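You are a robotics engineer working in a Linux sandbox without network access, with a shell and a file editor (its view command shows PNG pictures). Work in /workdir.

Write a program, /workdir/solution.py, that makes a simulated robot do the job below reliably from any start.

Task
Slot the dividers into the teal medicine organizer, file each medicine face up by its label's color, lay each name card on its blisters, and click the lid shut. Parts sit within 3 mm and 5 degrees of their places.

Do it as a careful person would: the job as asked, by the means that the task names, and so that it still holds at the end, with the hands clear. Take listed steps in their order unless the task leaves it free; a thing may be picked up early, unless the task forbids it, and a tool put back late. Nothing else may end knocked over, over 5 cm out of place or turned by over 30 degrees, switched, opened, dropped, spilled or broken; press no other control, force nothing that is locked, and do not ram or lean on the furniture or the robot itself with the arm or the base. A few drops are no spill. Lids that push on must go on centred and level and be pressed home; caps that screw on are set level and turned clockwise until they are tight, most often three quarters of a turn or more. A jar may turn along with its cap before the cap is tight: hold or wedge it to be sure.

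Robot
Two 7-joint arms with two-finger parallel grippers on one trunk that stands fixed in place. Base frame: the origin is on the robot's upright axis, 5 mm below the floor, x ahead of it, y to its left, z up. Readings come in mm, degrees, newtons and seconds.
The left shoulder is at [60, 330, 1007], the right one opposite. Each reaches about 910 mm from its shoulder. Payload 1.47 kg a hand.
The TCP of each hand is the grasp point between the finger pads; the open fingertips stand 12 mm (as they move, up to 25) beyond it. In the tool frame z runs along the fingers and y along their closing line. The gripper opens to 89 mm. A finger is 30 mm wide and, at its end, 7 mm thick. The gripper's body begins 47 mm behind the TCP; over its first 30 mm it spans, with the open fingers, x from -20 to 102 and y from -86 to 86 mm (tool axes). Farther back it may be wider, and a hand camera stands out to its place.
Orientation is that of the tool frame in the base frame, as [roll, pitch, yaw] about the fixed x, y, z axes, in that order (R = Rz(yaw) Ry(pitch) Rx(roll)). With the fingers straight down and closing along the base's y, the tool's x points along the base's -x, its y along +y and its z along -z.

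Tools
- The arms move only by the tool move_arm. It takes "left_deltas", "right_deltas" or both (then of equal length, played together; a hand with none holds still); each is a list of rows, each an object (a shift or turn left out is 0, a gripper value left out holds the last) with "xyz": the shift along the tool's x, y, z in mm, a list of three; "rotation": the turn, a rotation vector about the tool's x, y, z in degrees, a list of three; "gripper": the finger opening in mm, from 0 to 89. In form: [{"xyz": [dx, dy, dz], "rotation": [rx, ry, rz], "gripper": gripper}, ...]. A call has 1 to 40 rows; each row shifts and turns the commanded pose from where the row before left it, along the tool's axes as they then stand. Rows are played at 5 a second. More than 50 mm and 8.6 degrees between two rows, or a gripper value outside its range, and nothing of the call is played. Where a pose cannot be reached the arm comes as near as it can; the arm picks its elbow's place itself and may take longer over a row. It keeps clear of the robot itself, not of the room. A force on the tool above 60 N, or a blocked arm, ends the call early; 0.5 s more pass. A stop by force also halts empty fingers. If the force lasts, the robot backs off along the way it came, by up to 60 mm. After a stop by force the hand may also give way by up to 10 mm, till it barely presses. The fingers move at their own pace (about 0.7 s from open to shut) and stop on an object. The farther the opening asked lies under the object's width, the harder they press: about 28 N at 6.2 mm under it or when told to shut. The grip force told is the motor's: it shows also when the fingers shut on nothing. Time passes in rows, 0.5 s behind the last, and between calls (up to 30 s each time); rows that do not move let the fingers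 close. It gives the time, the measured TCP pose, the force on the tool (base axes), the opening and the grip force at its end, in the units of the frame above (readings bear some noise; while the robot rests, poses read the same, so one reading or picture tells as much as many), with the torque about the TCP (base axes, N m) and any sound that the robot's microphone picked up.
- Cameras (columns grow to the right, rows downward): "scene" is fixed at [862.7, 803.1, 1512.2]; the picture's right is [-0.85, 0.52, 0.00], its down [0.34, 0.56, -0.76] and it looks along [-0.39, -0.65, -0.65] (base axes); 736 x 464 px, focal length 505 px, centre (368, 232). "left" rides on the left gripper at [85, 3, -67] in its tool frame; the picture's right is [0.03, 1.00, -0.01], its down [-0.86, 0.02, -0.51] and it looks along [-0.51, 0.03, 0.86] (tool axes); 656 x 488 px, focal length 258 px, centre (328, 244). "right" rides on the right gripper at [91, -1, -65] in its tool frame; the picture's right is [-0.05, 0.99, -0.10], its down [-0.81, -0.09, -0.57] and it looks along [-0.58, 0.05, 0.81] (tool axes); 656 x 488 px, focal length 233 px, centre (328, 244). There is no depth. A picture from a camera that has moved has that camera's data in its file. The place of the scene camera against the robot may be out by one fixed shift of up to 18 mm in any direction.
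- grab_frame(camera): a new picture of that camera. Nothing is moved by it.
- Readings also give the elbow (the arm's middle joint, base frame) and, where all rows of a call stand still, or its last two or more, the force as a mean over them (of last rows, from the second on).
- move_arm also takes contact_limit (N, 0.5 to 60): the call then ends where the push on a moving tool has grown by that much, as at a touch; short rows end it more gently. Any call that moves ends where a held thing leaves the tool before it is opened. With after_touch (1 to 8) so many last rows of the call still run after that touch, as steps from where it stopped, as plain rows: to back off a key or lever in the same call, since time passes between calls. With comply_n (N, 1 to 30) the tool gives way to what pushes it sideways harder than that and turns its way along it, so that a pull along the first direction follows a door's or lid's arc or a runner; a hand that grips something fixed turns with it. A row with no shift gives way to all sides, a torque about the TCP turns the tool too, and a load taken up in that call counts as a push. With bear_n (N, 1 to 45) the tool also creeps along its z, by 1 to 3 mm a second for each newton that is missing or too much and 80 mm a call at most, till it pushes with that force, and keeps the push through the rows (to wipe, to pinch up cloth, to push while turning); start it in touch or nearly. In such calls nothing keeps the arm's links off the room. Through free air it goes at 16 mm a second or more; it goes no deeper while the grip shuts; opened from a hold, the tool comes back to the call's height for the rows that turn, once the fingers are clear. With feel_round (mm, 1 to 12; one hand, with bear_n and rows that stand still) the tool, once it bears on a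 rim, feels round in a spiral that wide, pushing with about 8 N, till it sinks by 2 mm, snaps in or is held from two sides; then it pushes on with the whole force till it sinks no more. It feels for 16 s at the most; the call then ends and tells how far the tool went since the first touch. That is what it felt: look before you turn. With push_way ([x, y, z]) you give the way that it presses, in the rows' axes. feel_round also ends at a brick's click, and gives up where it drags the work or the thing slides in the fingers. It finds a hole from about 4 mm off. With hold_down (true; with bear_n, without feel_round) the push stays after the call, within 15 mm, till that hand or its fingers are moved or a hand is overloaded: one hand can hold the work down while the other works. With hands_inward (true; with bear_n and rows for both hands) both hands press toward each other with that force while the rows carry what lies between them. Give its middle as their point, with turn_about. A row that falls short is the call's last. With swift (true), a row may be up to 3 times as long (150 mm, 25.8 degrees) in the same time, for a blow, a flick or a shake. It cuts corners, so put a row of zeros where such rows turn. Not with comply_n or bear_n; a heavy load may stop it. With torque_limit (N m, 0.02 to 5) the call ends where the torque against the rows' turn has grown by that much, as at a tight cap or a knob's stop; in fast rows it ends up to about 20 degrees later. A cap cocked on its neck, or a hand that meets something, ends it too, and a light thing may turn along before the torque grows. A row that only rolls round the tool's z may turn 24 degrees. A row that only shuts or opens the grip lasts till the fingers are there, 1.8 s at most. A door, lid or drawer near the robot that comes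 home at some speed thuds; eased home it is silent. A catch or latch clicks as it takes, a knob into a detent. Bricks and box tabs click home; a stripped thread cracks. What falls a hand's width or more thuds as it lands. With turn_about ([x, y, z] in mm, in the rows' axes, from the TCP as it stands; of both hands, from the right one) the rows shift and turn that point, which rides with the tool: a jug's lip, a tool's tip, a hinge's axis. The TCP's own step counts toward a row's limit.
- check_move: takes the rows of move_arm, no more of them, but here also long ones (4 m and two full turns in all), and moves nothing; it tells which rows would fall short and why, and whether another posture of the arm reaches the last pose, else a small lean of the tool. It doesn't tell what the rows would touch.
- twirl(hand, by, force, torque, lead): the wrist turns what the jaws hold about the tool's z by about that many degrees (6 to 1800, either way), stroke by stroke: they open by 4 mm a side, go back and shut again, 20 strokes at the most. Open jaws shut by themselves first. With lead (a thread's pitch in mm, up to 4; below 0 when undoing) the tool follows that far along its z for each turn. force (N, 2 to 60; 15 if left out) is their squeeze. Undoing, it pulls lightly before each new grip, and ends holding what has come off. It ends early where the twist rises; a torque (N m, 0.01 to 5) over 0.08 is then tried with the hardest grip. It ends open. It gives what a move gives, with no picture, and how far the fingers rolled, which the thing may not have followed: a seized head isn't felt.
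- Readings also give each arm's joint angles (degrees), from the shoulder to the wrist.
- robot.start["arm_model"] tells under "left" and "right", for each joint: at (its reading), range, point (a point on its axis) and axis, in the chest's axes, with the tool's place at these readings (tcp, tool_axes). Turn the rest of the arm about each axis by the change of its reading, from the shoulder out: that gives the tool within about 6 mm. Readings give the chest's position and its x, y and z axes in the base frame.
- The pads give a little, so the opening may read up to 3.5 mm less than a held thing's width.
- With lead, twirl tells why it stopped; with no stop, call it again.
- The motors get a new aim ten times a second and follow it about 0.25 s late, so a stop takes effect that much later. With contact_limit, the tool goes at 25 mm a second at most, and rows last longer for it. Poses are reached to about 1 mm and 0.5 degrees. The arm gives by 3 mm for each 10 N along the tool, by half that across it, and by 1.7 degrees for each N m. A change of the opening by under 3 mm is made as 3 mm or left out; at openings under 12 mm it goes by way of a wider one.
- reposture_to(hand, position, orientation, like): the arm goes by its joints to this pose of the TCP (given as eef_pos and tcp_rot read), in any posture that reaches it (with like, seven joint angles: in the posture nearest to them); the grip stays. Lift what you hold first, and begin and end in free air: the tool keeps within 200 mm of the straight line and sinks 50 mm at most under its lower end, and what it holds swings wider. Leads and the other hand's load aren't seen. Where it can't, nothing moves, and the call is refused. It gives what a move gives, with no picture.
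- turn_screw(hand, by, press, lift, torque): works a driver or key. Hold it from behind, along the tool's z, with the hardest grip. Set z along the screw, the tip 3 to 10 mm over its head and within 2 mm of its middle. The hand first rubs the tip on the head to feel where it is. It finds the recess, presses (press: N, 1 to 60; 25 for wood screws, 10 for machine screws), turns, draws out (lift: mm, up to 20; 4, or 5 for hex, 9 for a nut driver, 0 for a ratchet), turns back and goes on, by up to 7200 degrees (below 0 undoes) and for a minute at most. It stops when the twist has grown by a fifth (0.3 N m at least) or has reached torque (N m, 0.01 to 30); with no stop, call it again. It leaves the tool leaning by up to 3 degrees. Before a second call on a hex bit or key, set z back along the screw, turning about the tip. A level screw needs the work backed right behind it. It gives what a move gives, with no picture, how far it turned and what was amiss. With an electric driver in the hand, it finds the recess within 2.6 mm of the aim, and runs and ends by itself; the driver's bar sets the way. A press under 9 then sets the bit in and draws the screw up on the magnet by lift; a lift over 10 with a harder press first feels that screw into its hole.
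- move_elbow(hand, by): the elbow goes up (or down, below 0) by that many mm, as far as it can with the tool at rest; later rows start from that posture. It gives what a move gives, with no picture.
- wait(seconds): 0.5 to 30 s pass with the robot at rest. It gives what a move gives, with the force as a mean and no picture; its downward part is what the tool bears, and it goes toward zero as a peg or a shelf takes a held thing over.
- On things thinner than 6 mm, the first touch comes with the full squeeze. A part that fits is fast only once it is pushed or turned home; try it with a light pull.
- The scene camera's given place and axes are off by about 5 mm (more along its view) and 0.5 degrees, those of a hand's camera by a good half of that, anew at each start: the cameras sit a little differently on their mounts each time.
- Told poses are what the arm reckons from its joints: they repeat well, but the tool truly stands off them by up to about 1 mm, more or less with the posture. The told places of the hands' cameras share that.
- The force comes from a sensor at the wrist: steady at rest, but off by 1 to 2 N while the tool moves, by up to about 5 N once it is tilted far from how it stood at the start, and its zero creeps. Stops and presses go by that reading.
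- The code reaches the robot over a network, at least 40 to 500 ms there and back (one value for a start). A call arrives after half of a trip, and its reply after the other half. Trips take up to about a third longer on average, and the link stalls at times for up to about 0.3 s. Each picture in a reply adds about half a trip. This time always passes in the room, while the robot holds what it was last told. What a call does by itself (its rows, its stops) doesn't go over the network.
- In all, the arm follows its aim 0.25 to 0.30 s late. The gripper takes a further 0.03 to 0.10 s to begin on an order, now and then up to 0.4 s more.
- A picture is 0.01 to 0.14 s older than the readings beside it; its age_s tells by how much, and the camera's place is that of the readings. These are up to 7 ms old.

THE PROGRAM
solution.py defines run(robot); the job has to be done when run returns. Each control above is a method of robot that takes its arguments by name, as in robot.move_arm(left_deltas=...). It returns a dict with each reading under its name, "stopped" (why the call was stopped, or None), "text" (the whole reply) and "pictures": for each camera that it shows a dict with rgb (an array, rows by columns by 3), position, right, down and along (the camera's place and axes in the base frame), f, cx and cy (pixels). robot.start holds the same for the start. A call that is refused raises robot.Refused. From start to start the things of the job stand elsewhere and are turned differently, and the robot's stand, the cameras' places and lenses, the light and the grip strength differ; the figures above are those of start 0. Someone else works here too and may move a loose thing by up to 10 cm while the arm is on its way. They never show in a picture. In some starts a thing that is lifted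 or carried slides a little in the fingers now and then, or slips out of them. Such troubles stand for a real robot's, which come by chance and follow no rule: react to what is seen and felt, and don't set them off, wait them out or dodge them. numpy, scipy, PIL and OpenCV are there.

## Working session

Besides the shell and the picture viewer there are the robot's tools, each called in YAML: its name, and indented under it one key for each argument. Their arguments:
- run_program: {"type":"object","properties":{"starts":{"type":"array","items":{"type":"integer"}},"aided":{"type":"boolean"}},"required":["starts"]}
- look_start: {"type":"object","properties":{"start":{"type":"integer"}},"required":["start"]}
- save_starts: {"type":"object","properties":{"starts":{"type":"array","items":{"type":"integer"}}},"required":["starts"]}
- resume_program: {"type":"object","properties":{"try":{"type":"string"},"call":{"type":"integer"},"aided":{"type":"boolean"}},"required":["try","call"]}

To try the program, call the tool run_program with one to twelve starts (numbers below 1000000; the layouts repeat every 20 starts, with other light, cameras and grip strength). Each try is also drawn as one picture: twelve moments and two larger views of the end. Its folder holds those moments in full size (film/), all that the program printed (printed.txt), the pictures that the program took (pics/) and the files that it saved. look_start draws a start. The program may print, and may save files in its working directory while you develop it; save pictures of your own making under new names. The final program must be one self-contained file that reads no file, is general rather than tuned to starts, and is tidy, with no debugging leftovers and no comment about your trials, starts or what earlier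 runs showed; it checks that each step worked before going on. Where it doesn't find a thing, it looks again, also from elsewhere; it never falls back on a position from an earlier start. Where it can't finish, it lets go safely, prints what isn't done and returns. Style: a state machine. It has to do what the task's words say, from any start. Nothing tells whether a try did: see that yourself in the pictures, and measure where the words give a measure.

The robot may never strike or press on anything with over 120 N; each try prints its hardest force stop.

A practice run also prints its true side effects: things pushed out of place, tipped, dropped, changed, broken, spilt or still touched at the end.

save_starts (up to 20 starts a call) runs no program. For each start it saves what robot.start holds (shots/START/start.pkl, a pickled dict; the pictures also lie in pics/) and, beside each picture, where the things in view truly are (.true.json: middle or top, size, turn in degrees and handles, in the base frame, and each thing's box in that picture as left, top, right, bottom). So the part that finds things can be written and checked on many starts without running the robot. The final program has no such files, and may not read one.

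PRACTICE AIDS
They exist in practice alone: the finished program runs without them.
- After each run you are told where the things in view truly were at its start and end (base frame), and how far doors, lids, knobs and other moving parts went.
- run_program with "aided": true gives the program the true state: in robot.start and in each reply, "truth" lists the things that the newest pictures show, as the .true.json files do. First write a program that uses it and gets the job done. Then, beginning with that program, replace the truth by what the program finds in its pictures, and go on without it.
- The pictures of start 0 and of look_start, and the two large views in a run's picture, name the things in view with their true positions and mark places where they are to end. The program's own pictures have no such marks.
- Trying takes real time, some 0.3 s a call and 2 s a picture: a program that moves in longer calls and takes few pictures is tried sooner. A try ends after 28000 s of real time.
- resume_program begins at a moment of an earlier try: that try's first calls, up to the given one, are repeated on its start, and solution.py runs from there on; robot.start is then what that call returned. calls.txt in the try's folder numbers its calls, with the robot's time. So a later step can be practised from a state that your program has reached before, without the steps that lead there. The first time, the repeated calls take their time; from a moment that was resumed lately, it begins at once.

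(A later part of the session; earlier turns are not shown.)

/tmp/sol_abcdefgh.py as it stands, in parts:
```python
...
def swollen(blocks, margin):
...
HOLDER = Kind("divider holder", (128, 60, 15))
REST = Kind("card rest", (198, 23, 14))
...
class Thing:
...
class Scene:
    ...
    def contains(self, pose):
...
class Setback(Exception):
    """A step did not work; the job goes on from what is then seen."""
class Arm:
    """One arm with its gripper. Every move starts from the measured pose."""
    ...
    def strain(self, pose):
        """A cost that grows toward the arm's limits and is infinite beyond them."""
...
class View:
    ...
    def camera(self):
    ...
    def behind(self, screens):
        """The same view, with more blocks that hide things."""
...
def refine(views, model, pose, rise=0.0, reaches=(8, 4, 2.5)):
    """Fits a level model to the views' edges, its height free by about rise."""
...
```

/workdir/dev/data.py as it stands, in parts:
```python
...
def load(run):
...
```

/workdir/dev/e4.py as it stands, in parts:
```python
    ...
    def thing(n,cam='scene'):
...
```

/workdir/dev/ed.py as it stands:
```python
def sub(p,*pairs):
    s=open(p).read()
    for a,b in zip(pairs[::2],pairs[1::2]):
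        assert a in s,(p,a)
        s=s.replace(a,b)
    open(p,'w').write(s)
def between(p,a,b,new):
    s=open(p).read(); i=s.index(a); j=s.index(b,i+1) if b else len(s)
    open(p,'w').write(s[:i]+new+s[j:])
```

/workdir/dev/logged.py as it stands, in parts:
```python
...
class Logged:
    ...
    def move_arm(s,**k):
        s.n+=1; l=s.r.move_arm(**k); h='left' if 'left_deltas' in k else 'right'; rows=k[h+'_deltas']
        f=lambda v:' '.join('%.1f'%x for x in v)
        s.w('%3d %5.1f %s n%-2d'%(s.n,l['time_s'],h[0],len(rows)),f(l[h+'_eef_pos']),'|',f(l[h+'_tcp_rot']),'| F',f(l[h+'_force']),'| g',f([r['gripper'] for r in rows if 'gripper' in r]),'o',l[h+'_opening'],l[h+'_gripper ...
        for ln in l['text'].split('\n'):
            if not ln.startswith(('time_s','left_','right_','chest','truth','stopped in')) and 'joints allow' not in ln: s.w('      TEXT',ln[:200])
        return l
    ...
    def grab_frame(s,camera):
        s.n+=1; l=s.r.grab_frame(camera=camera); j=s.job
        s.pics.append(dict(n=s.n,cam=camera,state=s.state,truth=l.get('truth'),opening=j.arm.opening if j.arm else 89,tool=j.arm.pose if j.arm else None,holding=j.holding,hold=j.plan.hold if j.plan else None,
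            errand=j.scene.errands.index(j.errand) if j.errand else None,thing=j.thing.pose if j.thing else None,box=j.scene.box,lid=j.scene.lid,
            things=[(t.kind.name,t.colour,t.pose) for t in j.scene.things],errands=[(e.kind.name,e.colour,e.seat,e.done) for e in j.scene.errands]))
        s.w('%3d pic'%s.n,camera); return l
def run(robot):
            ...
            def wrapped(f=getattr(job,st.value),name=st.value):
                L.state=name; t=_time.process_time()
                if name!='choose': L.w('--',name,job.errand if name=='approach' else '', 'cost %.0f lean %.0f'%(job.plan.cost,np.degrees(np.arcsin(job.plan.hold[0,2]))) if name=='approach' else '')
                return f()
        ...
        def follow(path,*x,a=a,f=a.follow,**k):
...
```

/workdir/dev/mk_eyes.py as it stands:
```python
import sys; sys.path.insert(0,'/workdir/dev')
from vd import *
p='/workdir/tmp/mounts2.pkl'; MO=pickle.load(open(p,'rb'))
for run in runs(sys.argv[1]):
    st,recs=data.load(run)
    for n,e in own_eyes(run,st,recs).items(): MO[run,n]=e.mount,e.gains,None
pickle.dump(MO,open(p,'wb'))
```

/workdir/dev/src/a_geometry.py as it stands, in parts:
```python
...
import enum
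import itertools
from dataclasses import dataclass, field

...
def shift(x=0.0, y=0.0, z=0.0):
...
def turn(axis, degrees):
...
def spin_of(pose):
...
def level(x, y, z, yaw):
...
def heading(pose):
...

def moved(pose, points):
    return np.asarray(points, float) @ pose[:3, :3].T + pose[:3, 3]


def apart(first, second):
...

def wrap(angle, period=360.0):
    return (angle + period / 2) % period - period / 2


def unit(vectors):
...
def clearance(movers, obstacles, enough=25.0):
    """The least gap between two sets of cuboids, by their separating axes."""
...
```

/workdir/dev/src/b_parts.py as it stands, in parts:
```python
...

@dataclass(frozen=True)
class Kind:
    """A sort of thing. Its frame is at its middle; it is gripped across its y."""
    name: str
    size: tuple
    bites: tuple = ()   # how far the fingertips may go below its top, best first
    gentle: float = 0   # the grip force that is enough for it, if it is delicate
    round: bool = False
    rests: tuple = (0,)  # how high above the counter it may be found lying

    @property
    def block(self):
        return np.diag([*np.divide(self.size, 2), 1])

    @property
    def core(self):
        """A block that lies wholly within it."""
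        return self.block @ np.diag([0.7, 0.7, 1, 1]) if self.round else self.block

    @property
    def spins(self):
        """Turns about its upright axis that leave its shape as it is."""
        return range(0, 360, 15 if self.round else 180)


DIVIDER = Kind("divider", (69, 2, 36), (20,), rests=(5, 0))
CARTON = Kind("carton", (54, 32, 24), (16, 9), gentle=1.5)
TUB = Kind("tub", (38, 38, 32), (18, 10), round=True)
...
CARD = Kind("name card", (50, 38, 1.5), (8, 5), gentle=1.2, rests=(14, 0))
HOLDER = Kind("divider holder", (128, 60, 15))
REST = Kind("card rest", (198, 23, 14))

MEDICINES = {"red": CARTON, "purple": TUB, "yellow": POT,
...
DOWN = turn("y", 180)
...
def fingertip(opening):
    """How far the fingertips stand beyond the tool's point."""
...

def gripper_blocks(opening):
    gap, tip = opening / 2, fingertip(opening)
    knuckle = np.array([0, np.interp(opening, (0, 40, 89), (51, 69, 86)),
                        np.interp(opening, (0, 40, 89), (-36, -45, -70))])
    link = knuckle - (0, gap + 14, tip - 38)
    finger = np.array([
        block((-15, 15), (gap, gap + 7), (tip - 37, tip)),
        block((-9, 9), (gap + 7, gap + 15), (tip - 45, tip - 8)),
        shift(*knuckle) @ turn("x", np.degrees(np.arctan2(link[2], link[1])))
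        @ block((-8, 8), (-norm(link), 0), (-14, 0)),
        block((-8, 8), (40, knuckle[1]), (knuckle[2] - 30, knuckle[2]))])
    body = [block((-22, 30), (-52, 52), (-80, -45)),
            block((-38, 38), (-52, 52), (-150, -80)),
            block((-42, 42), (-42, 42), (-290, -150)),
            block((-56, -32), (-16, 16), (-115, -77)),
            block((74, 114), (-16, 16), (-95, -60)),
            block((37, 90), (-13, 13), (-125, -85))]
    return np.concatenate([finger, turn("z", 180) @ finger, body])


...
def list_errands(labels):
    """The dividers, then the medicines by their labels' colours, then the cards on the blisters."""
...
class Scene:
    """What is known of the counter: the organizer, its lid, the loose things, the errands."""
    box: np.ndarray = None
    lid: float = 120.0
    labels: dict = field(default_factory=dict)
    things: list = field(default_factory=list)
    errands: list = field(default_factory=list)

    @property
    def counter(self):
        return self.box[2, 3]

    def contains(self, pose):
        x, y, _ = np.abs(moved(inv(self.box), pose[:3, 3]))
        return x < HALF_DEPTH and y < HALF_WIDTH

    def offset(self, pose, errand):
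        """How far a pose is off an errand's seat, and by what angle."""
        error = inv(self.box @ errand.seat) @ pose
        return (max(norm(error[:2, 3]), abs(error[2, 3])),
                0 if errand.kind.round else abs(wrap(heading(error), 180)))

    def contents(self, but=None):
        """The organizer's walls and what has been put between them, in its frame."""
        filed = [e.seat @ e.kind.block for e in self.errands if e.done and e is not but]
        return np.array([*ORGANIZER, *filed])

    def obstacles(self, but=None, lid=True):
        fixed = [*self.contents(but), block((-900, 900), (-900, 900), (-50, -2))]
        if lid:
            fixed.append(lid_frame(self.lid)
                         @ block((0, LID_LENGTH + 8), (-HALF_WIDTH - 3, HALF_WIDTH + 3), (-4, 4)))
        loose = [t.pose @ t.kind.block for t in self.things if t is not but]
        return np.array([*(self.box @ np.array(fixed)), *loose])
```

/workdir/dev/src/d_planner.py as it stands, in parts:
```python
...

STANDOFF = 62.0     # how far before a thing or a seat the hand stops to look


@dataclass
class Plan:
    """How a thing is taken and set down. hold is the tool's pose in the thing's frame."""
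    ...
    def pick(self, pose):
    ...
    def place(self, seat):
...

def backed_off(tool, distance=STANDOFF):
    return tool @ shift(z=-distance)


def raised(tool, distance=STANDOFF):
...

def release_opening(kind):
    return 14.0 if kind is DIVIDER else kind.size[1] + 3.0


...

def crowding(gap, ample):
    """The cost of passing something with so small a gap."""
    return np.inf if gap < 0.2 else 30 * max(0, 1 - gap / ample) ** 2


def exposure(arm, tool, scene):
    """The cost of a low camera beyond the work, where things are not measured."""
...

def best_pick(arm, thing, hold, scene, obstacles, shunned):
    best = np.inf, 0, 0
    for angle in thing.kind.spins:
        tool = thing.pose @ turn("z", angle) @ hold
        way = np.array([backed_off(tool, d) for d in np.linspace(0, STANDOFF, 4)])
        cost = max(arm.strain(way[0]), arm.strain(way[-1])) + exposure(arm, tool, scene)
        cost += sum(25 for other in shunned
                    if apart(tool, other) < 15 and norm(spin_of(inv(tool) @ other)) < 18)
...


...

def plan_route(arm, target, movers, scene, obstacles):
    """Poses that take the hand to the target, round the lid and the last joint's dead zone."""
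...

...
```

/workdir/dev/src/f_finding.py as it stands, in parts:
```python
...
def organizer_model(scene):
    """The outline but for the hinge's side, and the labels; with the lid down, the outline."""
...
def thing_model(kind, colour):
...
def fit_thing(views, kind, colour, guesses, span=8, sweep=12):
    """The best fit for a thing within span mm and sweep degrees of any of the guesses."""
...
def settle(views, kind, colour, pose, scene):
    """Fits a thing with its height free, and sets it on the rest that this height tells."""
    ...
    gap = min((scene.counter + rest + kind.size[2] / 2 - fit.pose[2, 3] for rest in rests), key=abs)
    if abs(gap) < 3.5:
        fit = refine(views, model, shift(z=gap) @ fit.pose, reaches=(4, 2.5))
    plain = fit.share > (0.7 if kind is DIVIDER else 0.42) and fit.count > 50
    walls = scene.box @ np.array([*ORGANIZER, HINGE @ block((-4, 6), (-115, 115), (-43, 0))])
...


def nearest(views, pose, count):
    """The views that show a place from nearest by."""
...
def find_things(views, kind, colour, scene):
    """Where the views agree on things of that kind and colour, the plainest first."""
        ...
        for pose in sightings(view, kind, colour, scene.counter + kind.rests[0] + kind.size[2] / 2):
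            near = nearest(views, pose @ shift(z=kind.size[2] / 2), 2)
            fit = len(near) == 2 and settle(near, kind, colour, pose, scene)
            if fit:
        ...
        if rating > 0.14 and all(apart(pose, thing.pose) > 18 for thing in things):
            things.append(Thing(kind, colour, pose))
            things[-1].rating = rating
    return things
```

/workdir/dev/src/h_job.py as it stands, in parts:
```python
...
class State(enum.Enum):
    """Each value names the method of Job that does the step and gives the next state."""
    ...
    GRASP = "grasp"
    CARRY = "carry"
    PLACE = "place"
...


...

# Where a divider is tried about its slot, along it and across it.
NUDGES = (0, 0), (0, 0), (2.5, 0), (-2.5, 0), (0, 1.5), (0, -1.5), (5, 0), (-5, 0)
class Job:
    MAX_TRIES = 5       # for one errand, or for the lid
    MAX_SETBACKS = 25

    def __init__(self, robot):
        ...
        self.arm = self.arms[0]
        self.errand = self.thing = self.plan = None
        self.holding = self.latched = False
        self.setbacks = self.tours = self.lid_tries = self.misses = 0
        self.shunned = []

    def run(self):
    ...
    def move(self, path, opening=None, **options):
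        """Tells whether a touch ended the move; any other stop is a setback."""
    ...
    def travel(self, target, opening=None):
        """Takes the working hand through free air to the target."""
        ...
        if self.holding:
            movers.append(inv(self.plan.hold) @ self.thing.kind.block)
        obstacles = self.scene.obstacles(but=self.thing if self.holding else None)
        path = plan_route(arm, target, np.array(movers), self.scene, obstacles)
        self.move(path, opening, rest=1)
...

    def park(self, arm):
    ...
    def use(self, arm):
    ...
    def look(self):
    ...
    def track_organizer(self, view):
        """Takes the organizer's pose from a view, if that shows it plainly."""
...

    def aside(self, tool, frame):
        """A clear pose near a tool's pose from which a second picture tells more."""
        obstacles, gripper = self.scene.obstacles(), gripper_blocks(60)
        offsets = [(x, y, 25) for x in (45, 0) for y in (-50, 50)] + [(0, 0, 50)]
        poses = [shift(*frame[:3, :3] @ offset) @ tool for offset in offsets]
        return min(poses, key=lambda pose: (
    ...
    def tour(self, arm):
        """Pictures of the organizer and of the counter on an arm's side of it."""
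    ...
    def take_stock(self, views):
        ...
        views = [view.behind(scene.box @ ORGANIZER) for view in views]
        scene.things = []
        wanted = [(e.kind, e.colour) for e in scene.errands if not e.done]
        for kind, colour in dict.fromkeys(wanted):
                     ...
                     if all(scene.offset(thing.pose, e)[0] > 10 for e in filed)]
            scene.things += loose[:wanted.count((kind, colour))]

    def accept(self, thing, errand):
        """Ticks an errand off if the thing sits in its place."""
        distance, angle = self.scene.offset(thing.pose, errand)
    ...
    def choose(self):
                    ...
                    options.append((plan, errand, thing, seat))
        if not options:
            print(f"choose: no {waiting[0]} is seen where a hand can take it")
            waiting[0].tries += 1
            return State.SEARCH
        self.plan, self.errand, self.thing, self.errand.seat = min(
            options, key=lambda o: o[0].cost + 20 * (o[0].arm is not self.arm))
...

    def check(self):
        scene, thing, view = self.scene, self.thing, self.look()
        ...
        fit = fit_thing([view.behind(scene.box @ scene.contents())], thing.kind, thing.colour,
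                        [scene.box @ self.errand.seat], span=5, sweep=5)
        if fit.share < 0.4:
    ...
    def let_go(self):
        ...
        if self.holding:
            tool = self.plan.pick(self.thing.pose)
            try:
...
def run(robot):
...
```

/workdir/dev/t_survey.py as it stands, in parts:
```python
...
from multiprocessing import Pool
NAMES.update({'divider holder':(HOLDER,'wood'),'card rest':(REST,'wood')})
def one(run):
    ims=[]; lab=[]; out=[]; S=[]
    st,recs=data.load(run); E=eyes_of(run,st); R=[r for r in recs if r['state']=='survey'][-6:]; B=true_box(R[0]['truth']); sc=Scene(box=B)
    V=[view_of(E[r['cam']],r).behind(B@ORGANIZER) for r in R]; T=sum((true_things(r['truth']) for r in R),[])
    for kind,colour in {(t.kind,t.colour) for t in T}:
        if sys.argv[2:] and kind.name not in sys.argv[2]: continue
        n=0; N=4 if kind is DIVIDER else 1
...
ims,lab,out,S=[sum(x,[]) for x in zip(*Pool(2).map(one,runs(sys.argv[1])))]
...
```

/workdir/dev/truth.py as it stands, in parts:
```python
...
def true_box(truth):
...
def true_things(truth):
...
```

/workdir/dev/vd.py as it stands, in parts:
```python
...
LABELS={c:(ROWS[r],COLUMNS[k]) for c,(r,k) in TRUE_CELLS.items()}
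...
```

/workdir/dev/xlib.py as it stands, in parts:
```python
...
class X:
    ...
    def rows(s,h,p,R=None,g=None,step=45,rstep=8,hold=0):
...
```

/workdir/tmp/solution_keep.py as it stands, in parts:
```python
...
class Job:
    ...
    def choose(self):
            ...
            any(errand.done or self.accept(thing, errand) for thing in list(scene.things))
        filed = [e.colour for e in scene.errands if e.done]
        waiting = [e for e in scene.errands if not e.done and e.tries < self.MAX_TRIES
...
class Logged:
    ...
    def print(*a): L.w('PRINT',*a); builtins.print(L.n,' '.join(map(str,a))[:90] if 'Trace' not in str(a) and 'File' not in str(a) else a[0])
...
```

```bash
cd /workdir && python3 - <<'E'
import sys; sys.path.insert(0,'dev')
from ed import *
sub('dev/src/a_geometry.py','''def moved(pose, points):''','''def tilt(pose):
    return np.degrees(np.arccos(np.clip(pose[2, 2], -1, 1)))


def moved(pose, points):''','''def wrap(angle''','''def askew(first, second):
    return norm(spin_of(inv(first) @ second))


def wrap(angle''','import dataclass, field','import dataclass, field, replace')
sub('dev/src/b_parts.py','''REST = Kind("card rest", (198, 23, 14))
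''','',
'(69, 2, 36), (20,)','(69, 2, 36), (20, 14)',
'''    errands: list = field(default_factory=list)
''','''    errands: list = field(default_factory=list)
    shunned: list = field(default_factory=list)     # poses of the tool at which a grip failed
''',
'''                0 if errand.kind.round else abs(wrap(heading(error), 180)))''','''                max(tilt(error), 0 if errand.kind.round else abs(wrap(heading(error), 180))))''',
'''    def contents(self, but=None):''','''    def contents(self):''','if e.done and e is not but]','if e.done]','self.contents(but)','self.contents()')
between('dev/src/d_planner.py','@dataclass\nclass Plan:','def backed_off','''@dataclass
class Grip:
    """How one hand holds a thing."""
    cost: float
    arm: Arm
    hold: np.ndarray    # the tool's pose in the thing's frame
    width: float        # of the thing between the fingers
    opening: float      # of the fingers on their way to it
    flat: bool = False  # by the edges of something that lies flat


@dataclass
class Plan:
    """How a thing gets to its seat: in one hand, or changing hands at a meeting pose."""
    cost: float
    grips: tuple
    seat: np.ndarray
    meeting: np.ndarray = None


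def cheapest(options):
    """The cheapest of some grips or plans; None if none is possible."""
    return min((option for option in options if option and option.cost < np.inf),
               key=lambda option: option.cost, default=None)


''')
between('dev/src/d_planner.py','def release_opening','def crowding','''def release_opening(width):
    return max(14.0, width + 3.0)


def holds(kind, offsets=(0, -9, 9)):
    """Ways to hold a kind, leaning about the closing line, with their costs; cheapest first."""
    options = []
    for (rank, bite), lean, offset in itertools.product(
            enumerate(kind.bites), range(-40, 41, 5), (0,) if kind.round else offsets):
        pivot = min(bite - 1, 10)
        corner = 0 if bite > 1 else 15 * np.sign(lean)
        hold = (shift(offset, 0, kind.size[2] / 2 - bite + pivot) @ turn("y", lean) @ DOWN
                @ shift(corner, 0, pivot - fingertip(kind.size[1])))
        options.append((5 * rank + abs(lean) / 5 + (lean / 15) ** 2 + (abs(offset) + abs(corner)) / 2,
                        hold))
    return sorted(options, key=lambda option: option[0])


def aspects(thing):
    """The thing as other kinds, in other frames: one for each way to grip it as it lies."""
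    for order in itertools.permutations(range(3)):
        frame = np.eye(4)[:, [*order, 3]]
        upward = (thing.pose @ frame)[2, 2]
        frame[:3, 2] *= np.sign(upward)
        frame[:3, 0] = np.cross(frame[:3, 1], frame[:3, 2])
        length, width, height = np.take(thing.kind.size, order)
        if abs(upward) > 0.35 and width < 75:
            yield replace(thing.kind, size=(length, width, height), round=False,
                          bites=(16, 9) if height > 5 else (1,)), frame


''')
between('dev/src/d_planner.py','def best_pick','def plan_route','''def rate_pick(arm, thing, hold, width, scene, obstacles, bound=np.inf):
    """The grip that takes a thing with a hold, unless it costs more than the bound."""
    tool, best = thing.pose @ hold, None
    way = np.array([backed_off(tool, distance) for distance in np.linspace(0, STANDOFF, 4)])
    cost = (max(arm.strain(way[0]), arm.strain(way[-1])) + exposure(arm, tool, scene)
            + sum(40 for other in scene.shunned if apart(tool, other) < 12 and askew(tool, other) < 18))
    for rank, margin in enumerate((18, 12, 7) if width < 60 else (10, 6)):
        if cost + rank < bound and tilt(tool @ DOWN) < 52:
            gap = clearance(way[:, None] @ gripper_blocks(width + margin), obstacles)
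            if cost + rank + crowding(gap, 7) < bound:
                bound = cost + rank + crowding(gap, 7)
                best = Grip(bound, arm, hold, width, width + margin)
    return best


def rate_place(arm, errand, hold, scene, obstacles):
    """The cost of setting a thing down with a hold, and the seat turned the best way round."""
    best = np.inf, errand.seat
    gripper = gripper_blocks(release_opening(errand.kind.size[1]))
    for angle in errand.kind.spins:
        seat = errand.seat @ turn("z", angle)
        way = np.array([raised(scene.box @ seat @ hold, d) for d in np.linspace(0, STANDOFF, 4)])
        cost = max(arm.strain(way[0]), arm.strain(way[-1]))
        if cost < np.inf:
            yield cost + crowding(clearance(way[:, None] @ gripper, obstacles), 5), seat


def plan_transfer(arms, thing, errand, scene):
    """The best way for one hand to take a thing to its seat, or None."""
    kind, obstacles = thing.kind, scene.obstacles(but=thing)
    best = Plan(np.inf, (), errand.seat)
    for (cost, hold), arm in itertools.product(holds(kind), arms):
        cost += norm(thing.pose[:3, 3] - arm.shoulder) / 100
        places = list(rate_place(arm, errand, hold, scene, obstacles)) if cost < best.cost else []
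        bound = best.cost - cost - min((place[0] for place in places if place[0] < np.inf), default=np.nan)
        for angle in kind.spins if bound > 0 else ():
            grip = rate_pick(arm, thing, turn("z", angle) @ hold, kind.size[1], scene, obstacles, bound)
            for place_cost, seat in places if grip else ():
                seat = seat @ turn("z", -angle)
                swing = abs(heading(inv(thing.pose) @ scene.box @ seat)) / (15 if kind is CARD else 120)
                best = cheapest([best, Plan(cost + grip.cost + place_cost + swing, (grip,), seat)]) or best
    return cheapest([best])


def find_meeting(giver, taker, scene, obstacles):
    """A pose of the thing in free air at which each hand leans to its own side, or None."""
    left, right = (-grip.hold[:3, 2] for grip in sorted((giver, taker), key=lambda g: -g.arm.side))
    across = unit(left - right)
    up = unit(left + right + 0.001 * np.cross(across, giver.hold[:3, 0]))
    axes = np.eye(4)
    axes[:3, :3] = np.cross(across, up), across, up
    best = 30, None
    for y, yaw, pitch in itertools.product((-170, 0, 170), (0, -25, 25), (0, -25, 25)):
        pose = level(*moved(scene.box, (-35, y, 150)), yaw) @ turn("y", pitch) @ axes
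        cost = (abs(yaw) + abs(pitch)) / 10 + abs(pose[1, 3]) / 40
        for grip, distance in itertools.product((giver, taker), (0, STANDOFF)):
            tool = backed_off(pose @ grip.hold, distance)
            cost += grip.arm.strain(tool)
            if cost < best[0]:
                cost += crowding(clearance(tool @ gripper_blocks(grip.opening), obstacles), 20)
        if cost < best[0]:
            best = cost, pose
    return best[1]


def plan_handover(arms, thing, errand, scene):
    """A way for one hand to take a thing as it lies and pass it to the other, or None."""
    kind, obstacles = thing.kind, scene.obstacles(but=thing)
    givers, takers = [], []
    for arm, (aspect, frame) in itertools.product(arms, aspects(thing)):
        end = max(aspect.size[0] / 2 - 5, 13)
        for (cost, hold), angle in itertools.product(holds(aspect, (0, -end, end)), (0, 180)):
            grip = rate_pick(arm, thing, frame @ turn("z", angle) @ hold, aspect.size[1], scene, obstacles)
            if grip:
                givers.append(replace(grip, cost=grip.cost + cost, flat=aspect.size[2] < 5))
    for arm, (cost, hold) in itertools.product(arms, holds(kind)):
        places = rate_place(arm, errand, hold, scene, obstacles)
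        place_cost, seat = min(places, key=lambda place: place[0], default=(np.inf, None))
        for angle in range(0, 360, 90 if kind.round else 180) if place_cost < np.inf else ():
            grip = Grip(cost + place_cost, arm, turn("z", angle) @ hold, kind.size[1], kind.size[1] + 16)
            takers.append((grip, seat @ turn("z", -angle)))
    plans = [Plan(30 + giver.cost + taker.cost, (giver, taker), seat)
             for giver in givers for taker, seat in takers if giver.arm is not taker.arm]
    for plan in sorted(plans, key=lambda plan: plan.cost)[:6000]:
        given, taken = (grip.hold @ gripper_blocks(grip.opening) for grip in plan.grips)
        if clearance(given, taken, enough=3) > 2:
            plan.meeting = find_meeting(*plan.grips, scene, obstacles)
            if plan.meeting is not None:
                return plan
    return None


def plan_errand(arms, thing, errand, scene):
    plan = plan_transfer(arms, thing, errand, scene)
    if plan and plan.cost < 80:
        return plan
    return cheapest([plan, plan_handover(arms, thing, errand, scene)])


''')
sub('dev/src/d_planner.py','''    """The cost of setting a thing down with a hold, and the seat turned the best way round."""
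    best = np.inf, errand.seat
''','''    """The seat turned each way round in which a hold can set the thing down, with the cost."""
''','''        if cost < np.inf:
            yield cost + crowding(clearance(way[:, None] @ gripper, obstacles), 5), seat
''','''        if cost < np.inf:
            cost += crowding(clearance(way[:, None] @ gripper, obstacles), 5)
        if cost < np.inf:
            yield cost, seat
''','''        bound = best.cost - cost - min((place[0] for place in places if place[0] < np.inf), default=np.nan)
''','''        bound = max((best.cost - cost - place_cost for place_cost, _ in places), default=0)
''','rate_place','rate_places')
sub('dev/src/b_parts.py','def gripper_blocks','@functools.cache\ndef gripper_blocks')
sub('dev/src/a_geometry.py','import itertools','import functools\nimport itertools')
E
cat > dev/t_plan.py <<'E'
import os; os.environ['PARTS']='abcd'; os.environ['OMP_NUM_THREADS']='1'
import sys; sys.path.insert(0,'/workdir/dev')
from vd import *
from multiprocessing import Pool
def setup(s):
    rob=types.SimpleNamespace(start=pickle.load(open(f'/workdir/shots/{s}/start.pkl','rb')))
    T=json.load(open(f'/workdir/shots/{s}/pics/000_scene.true.json'))['things']
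    return [Arm(rob,'left'),Arm(rob,'right')],Scene(true_box(T),122,LABELS,true_things(T),list_errands(LABELS))
def one(s):
    arms,sc=setup(s); t0=time.time(); out=[]
    for e in sc.errands:
        th=min((t for t in sc.things if t.kind is e.kind and t.colour==e.colour),key=lambda t:apart(t.pose,sc.box))
        p=plan_errand(arms,th,e,sc); nm=e.kind.name[:3]+e.colour[0]
        if p is None: out.append(nm+' NONE')
        else:
            g=p.grips[0]; lean=tilt(g.hold@DOWN); gap=clearance(th.pose@g.hold@gripper_blocks(g.opening),sc.obstacles(th))
            flip=e.kind is CARD and abs(heading(inv(e.seat)@p.seat))>90
            if lean>16 or gap<3 or len(p.grips)>1 or flip: out.append('%s %s c%.0f l%.0f g%.1f%s'%(nm,''.join(g.arm.name[0] for g in p.grips),p.cost,lean,gap,' FLIP'*bool(flip)))
        sc.things.remove(th); e.done=True
    return '%d %.1fs '%(s,time.time()-t0)+' | '.join(out)
if __name__=='__main__': print('\n'.join(Pool(2).map(one,range(20))))
E
sed -i "s/^NAMES={/NAMES={'divider holder':(HOLDER,'wood'),/" dev/truth.py; python3 dev/t_plan.py
```

```text
0 1.7s divw l c29 l15 g2.9 | divw r c17 l20 g6.2 | carr NONE | namb r c41 l20 g8.1 | namg r c40 l20 g8.1
1 1.5s carr NONE
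2 2.3s carr NONE | blip l c21 l20 g5.0 | namg r c52 l25 g4.2
3 1.5s carr NONE
4 1.9s carr NONE
5 1.5s carr NONE
6 1.7s carr NONE
7 1.7s carr NONE
8 1.7s carr NONE
9 1.8s carr NONE
10 2.2s carr NONE
11 1.6s carr NONE
12 1.5s carr NONE
13 1.4s carr NONE
14 1.5s carr NONE
15 2.1s carr NONE
16 2.0s carr NONE
17 1.6s carr NONE
18 1.5s carr NONE
19 1.7s carr NONE | namg r c45 l25 g4.7
```

```bash
cd /workdir && python3 - <<'E'
import sys; sys.path.insert(0,'dev')
from ed import *
sub('dev/src/d_planner.py','''    for angle in errand.kind.spins:
        seat = errand.seat @ turn("z", angle)
        way = np.array([raised(scene.box @ seat @ hold, d) for d in np.linspace(0, STANDOFF, 4)])
        cost = max(arm.strain(way[0]), arm.strain(way[-1]))
''','''    seatings = SEATINGS[:1] if errand.kind is DIVIDER or errand.kind.round else SEATINGS
    for (cost, seating), angle in itertools.product(seatings, errand.kind.spins):
        seat = errand.seat @ seating @ turn("z", angle)
        way = np.array([raised(scene.box @ seat @ hold, d) for d in np.linspace(0, STANDOFF, 4)])
        cost += max(arm.strain(way[0]), arm.strain(way[-1]))
''','''the hand stops to look
''','''the hand stops to look

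# With their costs: squarely like the label, tipped a little away from the lid, or crosswise.
SEATINGS = (0, np.eye(4)), (8, shift(0, -0.8, 1) @ turn("x", 4)), (45, turn("z", 90))
''')
sub('dev/src/b_parts.py','''        return (max(norm(error[:2, 3]), abs(error[2, 3])),
                max(tilt(error), 0 if errand.kind.round else abs(wrap(heading(error), 180))))''','''        yaw = 0 if errand.kind.round else wrap(heading(error), 180 if errand.kind is DIVIDER else 90)
        return max(norm(error[:2, 3]), abs(error[2, 3])), max(tilt(error), abs(yaw))''')
sub('dev/t_plan.py',"if lean>16 or gap<3","if e.kind is CARTON: nm+=' %s b%.0f'%(spin_of(inv(e.seat)@p.seat).round(),g.hold[2,3])\n            if e.kind is CARTON or lean>16 or gap<3")
E
python3 dev/t_plan.py
cat > dev/t_hand.py <<'E'
from t_plan import *
def two(s):
    arms,sc=setup(s); rng=np.random.default_rng(s); out=[]; t0=time.time()
    D=[t for t in sc.things if t.kind is DIVIDER]; k=rng.integers(4)
    for t,e in zip(D[:k],sc.errands): sc.things.remove(t); e.done=True
    th=D[k]; e=sc.errands[k]
    for inside in (0,0,0,1,1,1):
        while True:
            p=(rng.uniform(-70,70),rng.uniform(-110,110),5) if inside else (rng.uniform(-110,40),rng.uniform(-350,-120),1)
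            th.pose=sc.box@level(*p,rng.uniform(0,360))@turn('x',90)
            if clearance(th.pose@DIVIDER.block,sc.obstacles(th))>.5: break
        P=plan_errand(arms,th,e,sc)
        out.append('(%d %d %d)'%(*p[:2],heading(inv(sc.box)@th.pose)%180)+(' NONE' if not P else ' c%.0f w%d l%d'%(P.cost,P.grips[0].width,tilt(th.pose@P.grips[0].hold@DOWN))))
    return '%d %.1fs '%(s,time.time()-t0)+' | '.join(out)
print('\n'.join(Pool(2).map(two,range(12))))
E
python3 dev/t_hand.py
```

```text
0 2.4s divw l c29 l15 g2.9 | divw r c17 l20 g6.2 | carr [   0.    6. -180.] b21 l c37 l0 g5.7 | namb r c41 l20 g8.1 | namg r c40 l20 g8.1
1 2.6s carr [   0.    6. -180.] b21 l c37 l0 g11.7
2 3.5s carr [4. 0. 0.] b28 l c44 l10 g14.5 | blip l c21 l20 g5.0 | namg r c52 l25 g4.2
3 2.5s carr [4. 0. 0.] b21 l c37 l0 g11.7
4 2.9s carr [4. 0. 0.] b27 l c51 l20 g12.5
5 2.4s carr [ 4. -0.  0.] b21 l c35 l0 g11.7
6 2.6s carr [   0.    6. -180.] b21 l c36 l0 g11.7
7 2.9s carr [   0.    6. -180.] b21 l c36 l0 g8.7
8 2.9s carr [ 4. -0.  0.] b21 l c36 l0 g11.7
9 2.7s carr [4. 0. 0.] b21 r c38 l0 g11.0
10 3.4s carr [   0.    6. -180.] b21 l c40 l0 g11.7
11 2.9s carr [  0.  -6. 180.] b21 l c38 l0 g11.7
12 2.7s carr [ 4. -0.  0.] b27 l c72 l20 g1.9
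13 2.6s carr [ 4. -0.  0.] b21 l c36 l0 g11.7
14 2.5s carr [  0.  -6. 180.] b21 l c42 l0 g7.9
15 3.2s carr [ 4. -0.  0.] b21 l c36 l0 g5.9
16 3.1s carr [   0.    6. -180.] b21 l c36 l0 g11.7
17 2.6s carr [  0.  -6. 180.] b21 l c35 l0 g11.7
18 2.6s carr [   0.    6. -180.] b21 l c37 l0 g11.7
19 2.8s carr [ 4. -0.  0.] b21 l c34 l0 g11.7 | namg r c45 l25 g4.7
0 4.4s (-69 -340 5) c30 w69 l0 | (12 -349 128) c30 w69 l0 | (-104 -182 63) c30 w69 l0 | (-46 -23 91) c31 w69 l0 | (-45 -25 104) c39 w69 l0 | (-33 -1 101) NONE
1 4.9s (32 -316 161) NONE | (-13 -153 33) c41 w69 l0 | (-70 -156 3) c31 w69 l0 | (-43 66 68) c65 w36 l4 | (46 -47 77) c38 w69 l0 | (37 -63 119) NONE
2 5.7s (-25 -315 155) c30 w69 l0 | (35 -192 140) NONE | (28 -241 69) c30 w69 l0 | (-33 -7 114) NONE | (-31 -5 78) NONE | (-44 -56 73) c47 w69 l0
3 5.1s (-66 -349 170) c30 w69 l0 | (-22 -241 98) c47 w69 l0 | (1 -183 78) c49 w36 l0 | (-26 -28 95) c30 w69 l0 | (-41 -18 76) c44 w69 l0 | (-41 -69 98) NONE
4 5.5s (-83 -149 15) c30 w69 l0 | (25 -240 154) c53 w36 l0 | (-69 -136 177) c30 w69 l0 | (-37 7 119) c56 w69 l0 | (-30 -4 92) c30 w69 l0 | (-34 -53 90) c31 w69 l0
5 4.7s (11 -231 102) c31 w69 l0 | (21 -335 64) c37 w69 l0 | (20 -297 142) c55 w36 l0 | (-41 -38 110) c46 w69 l0 | (-35 11 62) NONE | (-48 -48 85) c31 w69 l0
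6 5.0s (38 -204 62) c72 w69 l39 | (-102 -154 3) c30 w69 l0 | (36 -159 102) NONE | (-43 0 93) c30 w69 l0 | (-42 16 112) c67 w36 l4 | (36 -59 92) c58 w69 l0
7 5.0s (-64 -149 1) c30 w69 l0 | (-64 -285 91) c44 w69 l10 | (-18 -339 12) c32 w69 l0 | (-26 -41 79) c36 w69 l0 | (-27 -73 92) NONE | (-41 -40 74) c34 w69 l0
8 4.9s (38 -276 103) c50 w69 l4 | (20 -260 157) c48 w69 l0 | (-54 -325 172) c30 w69 l0 | (-36 -53 66) c38 w69 l0 | (-44 70 77) c73 w36 l4 | (-32 40 70) c43 w69 l0
9 5.4s (27 -343 157) c47 w69 l4 | (-37 -335 2) c30 w69 l0 | (26 -187 19) c71 w36 l14 | (47 -41 78) c36 w69 l0 | (-32 65 92) NONE | (30 -52 98) c31 w69 l0
10 5.4s (-78 -159 53) c41 w69 l0 | (13 -272 27) NONE | (-88 -178 50) c30 w69 l0 | (-42 -36 99) c30 w69 l0 | (-35 -16 104) c78 w69 l19 | (-36 -10 60) NONE
11 4.9s (-68 -318 103) c31 w69 l0 | (-68 -330 142) c31 w69 l0 | (-105 -303 124) c30 w69 l0 | (42 57 96) c43 w69 l0 | (52 41 88) c36 w69 l0 | (44 45 109) c53 w69 l0
```

```bash
cd /workdir && python3 - <<'E'
import sys; sys.path.insert(0,'dev')
from ed import *
sub('dev/src/d_planner.py','shift(0, -0.8, 1) @ turn("x", 4)','shift(z=1) @ turn("x", 4)')
F='dev/src/f_finding.py'
sub(F,'''    if abs(gap) < 3.5:
        fit = refine(views, model, shift(z=gap) @ fit.pose, reaches=(4, 2.5))
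''','''    ray = fit.pose[:3, 3] - views[0].camera[:3, 3]
    resting = refine(views, model, shift(*ray * gap / ray[2]) @ fit.pose, reaches=(4, 2.5))
    if abs(gap) < 3.5 or resting.share > fit.share - 0.1:
        fit = resting
''','''shift(z=kind.size[2] / 2), 2)
            fit = len(near) == 2 and''','''shift(z=kind.size[2] / 2), 3)
            fit = len(near) > 1 and''','''            things.append(Thing(kind, colour, pose))
''','''            yaw = heading(inv(scene.box) @ pose) + 90
            things.append(Thing(kind, colour, pose @ turn("z", wrap(yaw, 180) - yaw)))
''')
open(F,'a').write('''def find_holder(views, scene):
    """The dividers' holder, under those that stand in it or where it was; None if not seen."""
    dividers = [t.pose for t in scene.things if t.kind is DIVIDER]
    guesses = [t.pose for t in scene.things if t.kind is HOLDER] + [
        level(*pose[:2, 3], scene.counter + HOLDER.size[2] / 2, heading(pose) + 90)
        for pose in dividers if tilt(pose) < 5]
    views = [view.behind([pose @ swollen(DIVIDER.block, 1) for pose in dividers]) for view in views]
    fits = [fit_thing(near, HOLDER, "wood", [guess], span=50, sweep=0)
            for guess in guesses if (near := nearest(views, guess, 3))]
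    fit = max((fit for fit in fits if fit.share > 0.45), key=lambda fit: fit.count, default=None)
    return fit and Thing(HOLDER, "wood", fit.pose)


''')
J='dev/src/h_job.py'
between(J,'TOURS = ','# Where a divider','''TOURS = (((20, 0, 150, 45), (-40, 260, 180, 40), (20, 330, 180, 80),
          (80, 330, 180, 160), (130, 190, 180, 160), (-30, 60, 150, 120)),
         ((0, 30, 150, 80), (-40, 200, 180, 60), (130, 260, 180, 40),
          (20, 330, 180, 120), (90, 190, 180, 160), (-20, 90, 150, 150)),
         ((-20, -20, 150, 110), (-90, 150, 190, 40), (0, 420, 220, 60),
          (120, 330, 200, 120), (-100, 330, 180, 140), (20, 70, 150, 50)))

''')
sub(J,'    CARRY = "carry"','    HAND_OVER = "hand_over"\n    CARRY = "carry"',
'self.errand = self.thing = self.plan = None','self.errand = self.thing = self.plan = self.grip = None',
'        self.shunned = []\n','','inv(self.plan.hold)','inv(self.grip.hold)',
'''        obstacles = self.scene.obstacles(but=self.thing if self.holding else None)
''','''        obstacles = np.concatenate(
            [self.scene.obstacles(but=self.thing if self.holding else None)]
            + [other.pose @ gripper_blocks(other.opening) for other in self.arms if other is not arm])
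''','''        scene.things = []
''','''        scene.things = [thing for thing in scene.things if thing.kind is HOLDER]
''','''            scene.things += loose[:wanted.count((kind, colour))]
''','''            scene.things += loose[:wanted.count((kind, colour))]
        if holder := find_holder(views, scene):
            scene.things = [thing for thing in scene.things if thing.kind is not HOLDER] + [holder]
''')
between(J,'        options = []\n','        if not options:','''        options = [(plan, errand, thing)
                   for errand in (waiting[:1] if waiting[0].kind is DIVIDER else waiting)
                   for thing in scene.things if (thing.kind, thing.colour) == (errand.kind, errand.colour)
                   if (plan := plan_errand(self.arms, thing, errand, scene))]
''')
between(J,'        self.plan, self.errand, self.thing, self.errand.seat = min(','    def check(self):','''        self.plan, self.errand, self.thing = min(options, key=lambda option: (
            option[0].cost + 20 * (option[0].grips[0].arm is not self.arm)
            - 200 * (scene.contains(option[2].pose) or tilt(option[2].pose) > 5)))
        self.grip = self.plan.grips[0]
        self.errand.tries += 1
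        return State.APPROACH

    def approach(self):
        """Measures the thing from beside its standoff and from there."""
        grip, thing, scene = self.grip, self.thing, self.scene
        self.use(grip.arm)
        expected, views = thing.pose, []
        standoff = backed_off(expected @ grip.hold)
        for pose in self.aside(standoff), standoff:
            self.travel(pose, grip.opening)
            views.append(self.look().behind(scene.box @ scene.contents()))
        rough = fit_thing(views, thing.kind, thing.colour, [expected])
        fit = settle(views, thing.kind, thing.colour, rough.pose, scene)
        if not fit or refine(views[1:], thing_model(thing.kind, thing.colour), fit.pose).share < 0.25:
            print(f"approach: the {self.errand} is not where it was")
            return State.SEARCH
        thing.pose = fit.pose
        if self.accept(thing, self.errand) or apart(fit.pose, expected) > 7:
            return State.CHOOSE
        return State.GRASP

    def reach_in(self, tool):
        """Brings the open fingers round the thing; beside a flat one they feel for the ground."""
        arm, grip = self.arm, self.grip
        growth = fingertip(grip.width) - fingertip(grip.opening)
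        target = backed_off(tool, -(6 + growth) * grip.flat)
        stopped = arm.follow([backed_off(tool, STANDOFF - 15), backed_off(tool, 8)], step=5, contact_limit=4) \\
            or arm.follow([target], step=2 if grip.flat else 4, contact_limit=3)
        if stopped and (inv(tool) @ arm.pose)[2, 3] < -3:
            self.scene.shunned.append(tool)
            raise Setback(f"the hand met something on its way to the {self.errand}")
        if grip.flat:
            arm.follow([backed_off(arm.pose, growth)], grip.width + 3, rest=1)

    def shut_on(self):
        """Shuts the fingers on the thing, on a delicate one by small steps."""
        arm, kind, width = self.arm, self.thing.kind, self.grip.width
        if kind.gentle:
            for opening in np.arange(width - 0.55, width - 2.5, -0.2):
                arm.grip(opening + 4, opening)
                if arm.squeeze >= kind.gentle:
                    break
        else:
            arm.grip(max(0, width - 2))
        if arm.squeeze < 1 or abs(arm.opening - width) > min(3, 0.6 * width):
            self.scene.shunned.append(arm.pose)
            raise Setback(f"the fingers missed the {self.errand}")

    def take(self, pose):
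        """Takes the thing, which is at that pose, with the grip in hand."""
        arm, grip = self.arm, self.grip
        tool = pose @ grip.hold
        self.reach_in(tool)
        self.shut_on()
        error = (inv(tool) @ arm.pose)[:3, 3]
        grip.hold = grip.hold @ shift(error[0], 0, error[2])
        self.holding, self.misses = True, 0

    def grasp(self):
        self.take(self.thing.pose)
        self.move([backed_off(self.arm.pose, distance) for distance in (5, 15, STANDOFF)], step=25)
        return State.CARRY if self.grip is self.plan.grips[-1] else State.HAND_OVER

    def hand_over(self):
        giver, taker = self.plan.grips
        self.travel(self.plan.meeting @ giver.hold)
        pose = giver.arm.pose @ inv(giver.hold)
        try:
            self.arm, self.grip, self.holding = taker.arm, taker, False
            self.travel(backed_off(pose @ taker.hold), taker.opening)
            self.take(pose)
        finally:
            keeper, leaver = (taker, giver) if self.holding else (giver, taker)
            self.arm, self.holding = leaver.arm, False
            self.arm.grip(leaver.opening)
            self.move([backed_off(self.arm.pose)], step=12)
            self.park(self.arm)
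            self.arm, self.grip, self.holding = keeper.arm, keeper, True
        x, y, z = self.thing.pose[:3, 3]
        self.thing.pose = level(x, y, z + self.thing.kind.size[2] / 2, heading(self.scene.box @ self.plan.seat))
        return State.CARRY

    def seated_tool(self):
        """The tool's pose with the thing in its seat."""
        nudge = shift(*NUDGES[self.misses * (self.thing.kind is DIVIDER)])
        return self.scene.box @ nudge @ self.plan.seat @ self.grip.hold

    def carry(self):
        self.travel(raised(self.seated_tool()))
        if not self.track_organizer(self.look()):
            self.travel(raised(self.seated_tool(), 2 * STANDOFF))
            if not self.track_organizer(self.look()):
                raise Setback("the organizer is not where it was")
        if apart(raised(self.seated_tool()), self.arm.pose) < 7:
            return State.PLACE
        return self.try_again()

    def try_again(self):
        self.misses += 1
        if self.misses >= (len(NUDGES) if self.thing.kind is DIVIDER else 4):
            raise Setback(f"the {self.errand} does not go down to its seat")
        return State.CARRY

    def place(self):
        arm, scene, tool = self.arm, self.scene, self.seated_tool()
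        self.move([raised(tool, 50)], step=10)
        self.move([raised(tool, 45), tool], step=5, contact_limit=7 if self.thing.kind is DIVIDER else 4)
        fit = refine([self.look()], organizer_model(scene), scene.box)
        if arm.pose[2, 3] - tool[2, 3] > 10 or fit.share < 0.3 or apart(fit.pose, scene.box) > 5:
            self.move([raised(arm.pose, tool[2, 3] + STANDOFF - arm.pose[2, 3])], step=10)
            return self.try_again()
        self.release()
        return State.CHECK

    def release(self):
        self.arm.grip(release_opening(self.grip.width))
        self.holding = False
        self.move([raised(self.arm.pose, height) for height in (4, 12, 26, STANDOFF)], rest=1)

''')
sub(J,'def aside(self, tool, frame):','def aside(self, tool):','shift(*frame[:3, :3] @ offset) @ tool','shift(*moved(turn("z", heading(tool)), offset)) @ tool','for x in (45, 0)','for x in (-45, 0)',
'[scene.box @ self.errand.seat], span=5','[scene.box @ level(*self.errand.seat[:3, 3], heading(self.plan.seat))], span=5',
'tool = self.plan.pick(self.thing.pose)','tool = self.thing.pose @ self.grip.hold','MAX_TRIES = 5 ','MAX_TRIES = 8 ','waiting[0].tries += 1','waiting[0].tries += 3')
sub('dev/logged.py','j.plan.hold if j.plan','j.grip.hold if j.grip','job.plan.hold[0,2]','job.grip.hold[0,2]')
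sub('dev/logged.py',"s.n+=1; l=s.r.move_arm(**k);","s.n+=1; l=(inject(s,k) if 'inject' in globals() else None) or s.r.move_arm(**k);")
sub('dev/t_survey.py',"NAMES.update({'divider holder':(HOLDER,'wood'),'card rest':(REST,'wood')})\n","",
"        if sys.argv[2:] and","""        if kind is HOLDER:
            sc.things=find_things(V,DIVIDER,'white',sc)[:4]; h=find_holder(V,sc); u=[u for u in T if u.kind is HOLDER][0]
            if not h or apart(h.pose,u.pose)>3: out.append('%s holder %s'%(run[9:],h and round(apart(h.pose,u.pose))))
            continue
        if sys.argv[2:] and""","R=[r for r in recs if r['state']=='survey'][-6:]","R=[r for r in recs if r['state']=='survey']")
E
cat > dev/inject.py <<'E'
_I=dict(plan=None,at=None,n=0,rng=None)
def inject(s,k):
    j=s.job; I=_I
    if I['rng'] is None: I['rng']=np.random.default_rng(int(s.start['pictures']['left']['rgb'].sum())%100000)
    if not j.holding or s.state not in('grasp','carry'): return None
    rng=I['rng']
    if I['plan'] is not j.plan:
        I['plan']=j.plan; I['at']=('grasp' if rng.random()<.25 else 'carry') if want_drop(j,I['n'],rng) else None
    if I['at']!=s.state: return None
    h='left' if 'left_deltas' in k else 'right'; rows=[dict(r) for r in k[h+'_deltas']]
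    i=int(rng.integers(2,4)) if s.state=='grasp' else int(rng.integers(len(rows)))
    rows[i]['gripper']=min(89,j.arm.opening+20); I['at']=None; I['n']+=1
    l=dict(s.r.move_arm(**{h+'_deltas':rows[:i+3]})); l['stopped']='stopped in injected: the held thing left the tool'; return l
E
cat > dev/x_drops.py <<'E'
def want_drop(j,n,rng): return j.thing.kind is DIVIDER and (n>0 or rng.random()<.5) or rng.random()<.6
class Job(Job):
    def search(s):
        sc=s.scene
        if s.thing in sc.things: sc.things.remove(s.thing); s.errand.tries=99
        if s.thing.kind is DIVIDER and _I['n']%2==0 or s.errand is sc.errands[3]:
            for a in sorted(s.arms,key=lambda a:a is not s.arm): s.tour(a)
        return State.CHOOSE
    def try_again(s):
        s.release(); return State.SEARCH
    def swing_lid(s):
        for a in s.arms: s.tour(a)
        return State.END
E
python3 dev/build.py abcdefgh dev/truth.py dev/inject.py dev/x_drops.py dev/logged.py
time python3 dev/t_survey.py '009*' 'divider holder'
```

```text
1649 lines
missed ['113 divider white 3', '114 holder None', '114 divider white 3', '116 holder 18', '116 divider white 3', '118 holder 18', '120 holder 19']
['114 ivider 5.2 after 0', '114 ivider 5.3 after 1', '114 ivider 5.3 after 2']
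divider [0.38 0.42 0.47 0.51 0.55] false [] 0
real	0m30.045s
user	0m54.724s
sys	0m0.300s
```

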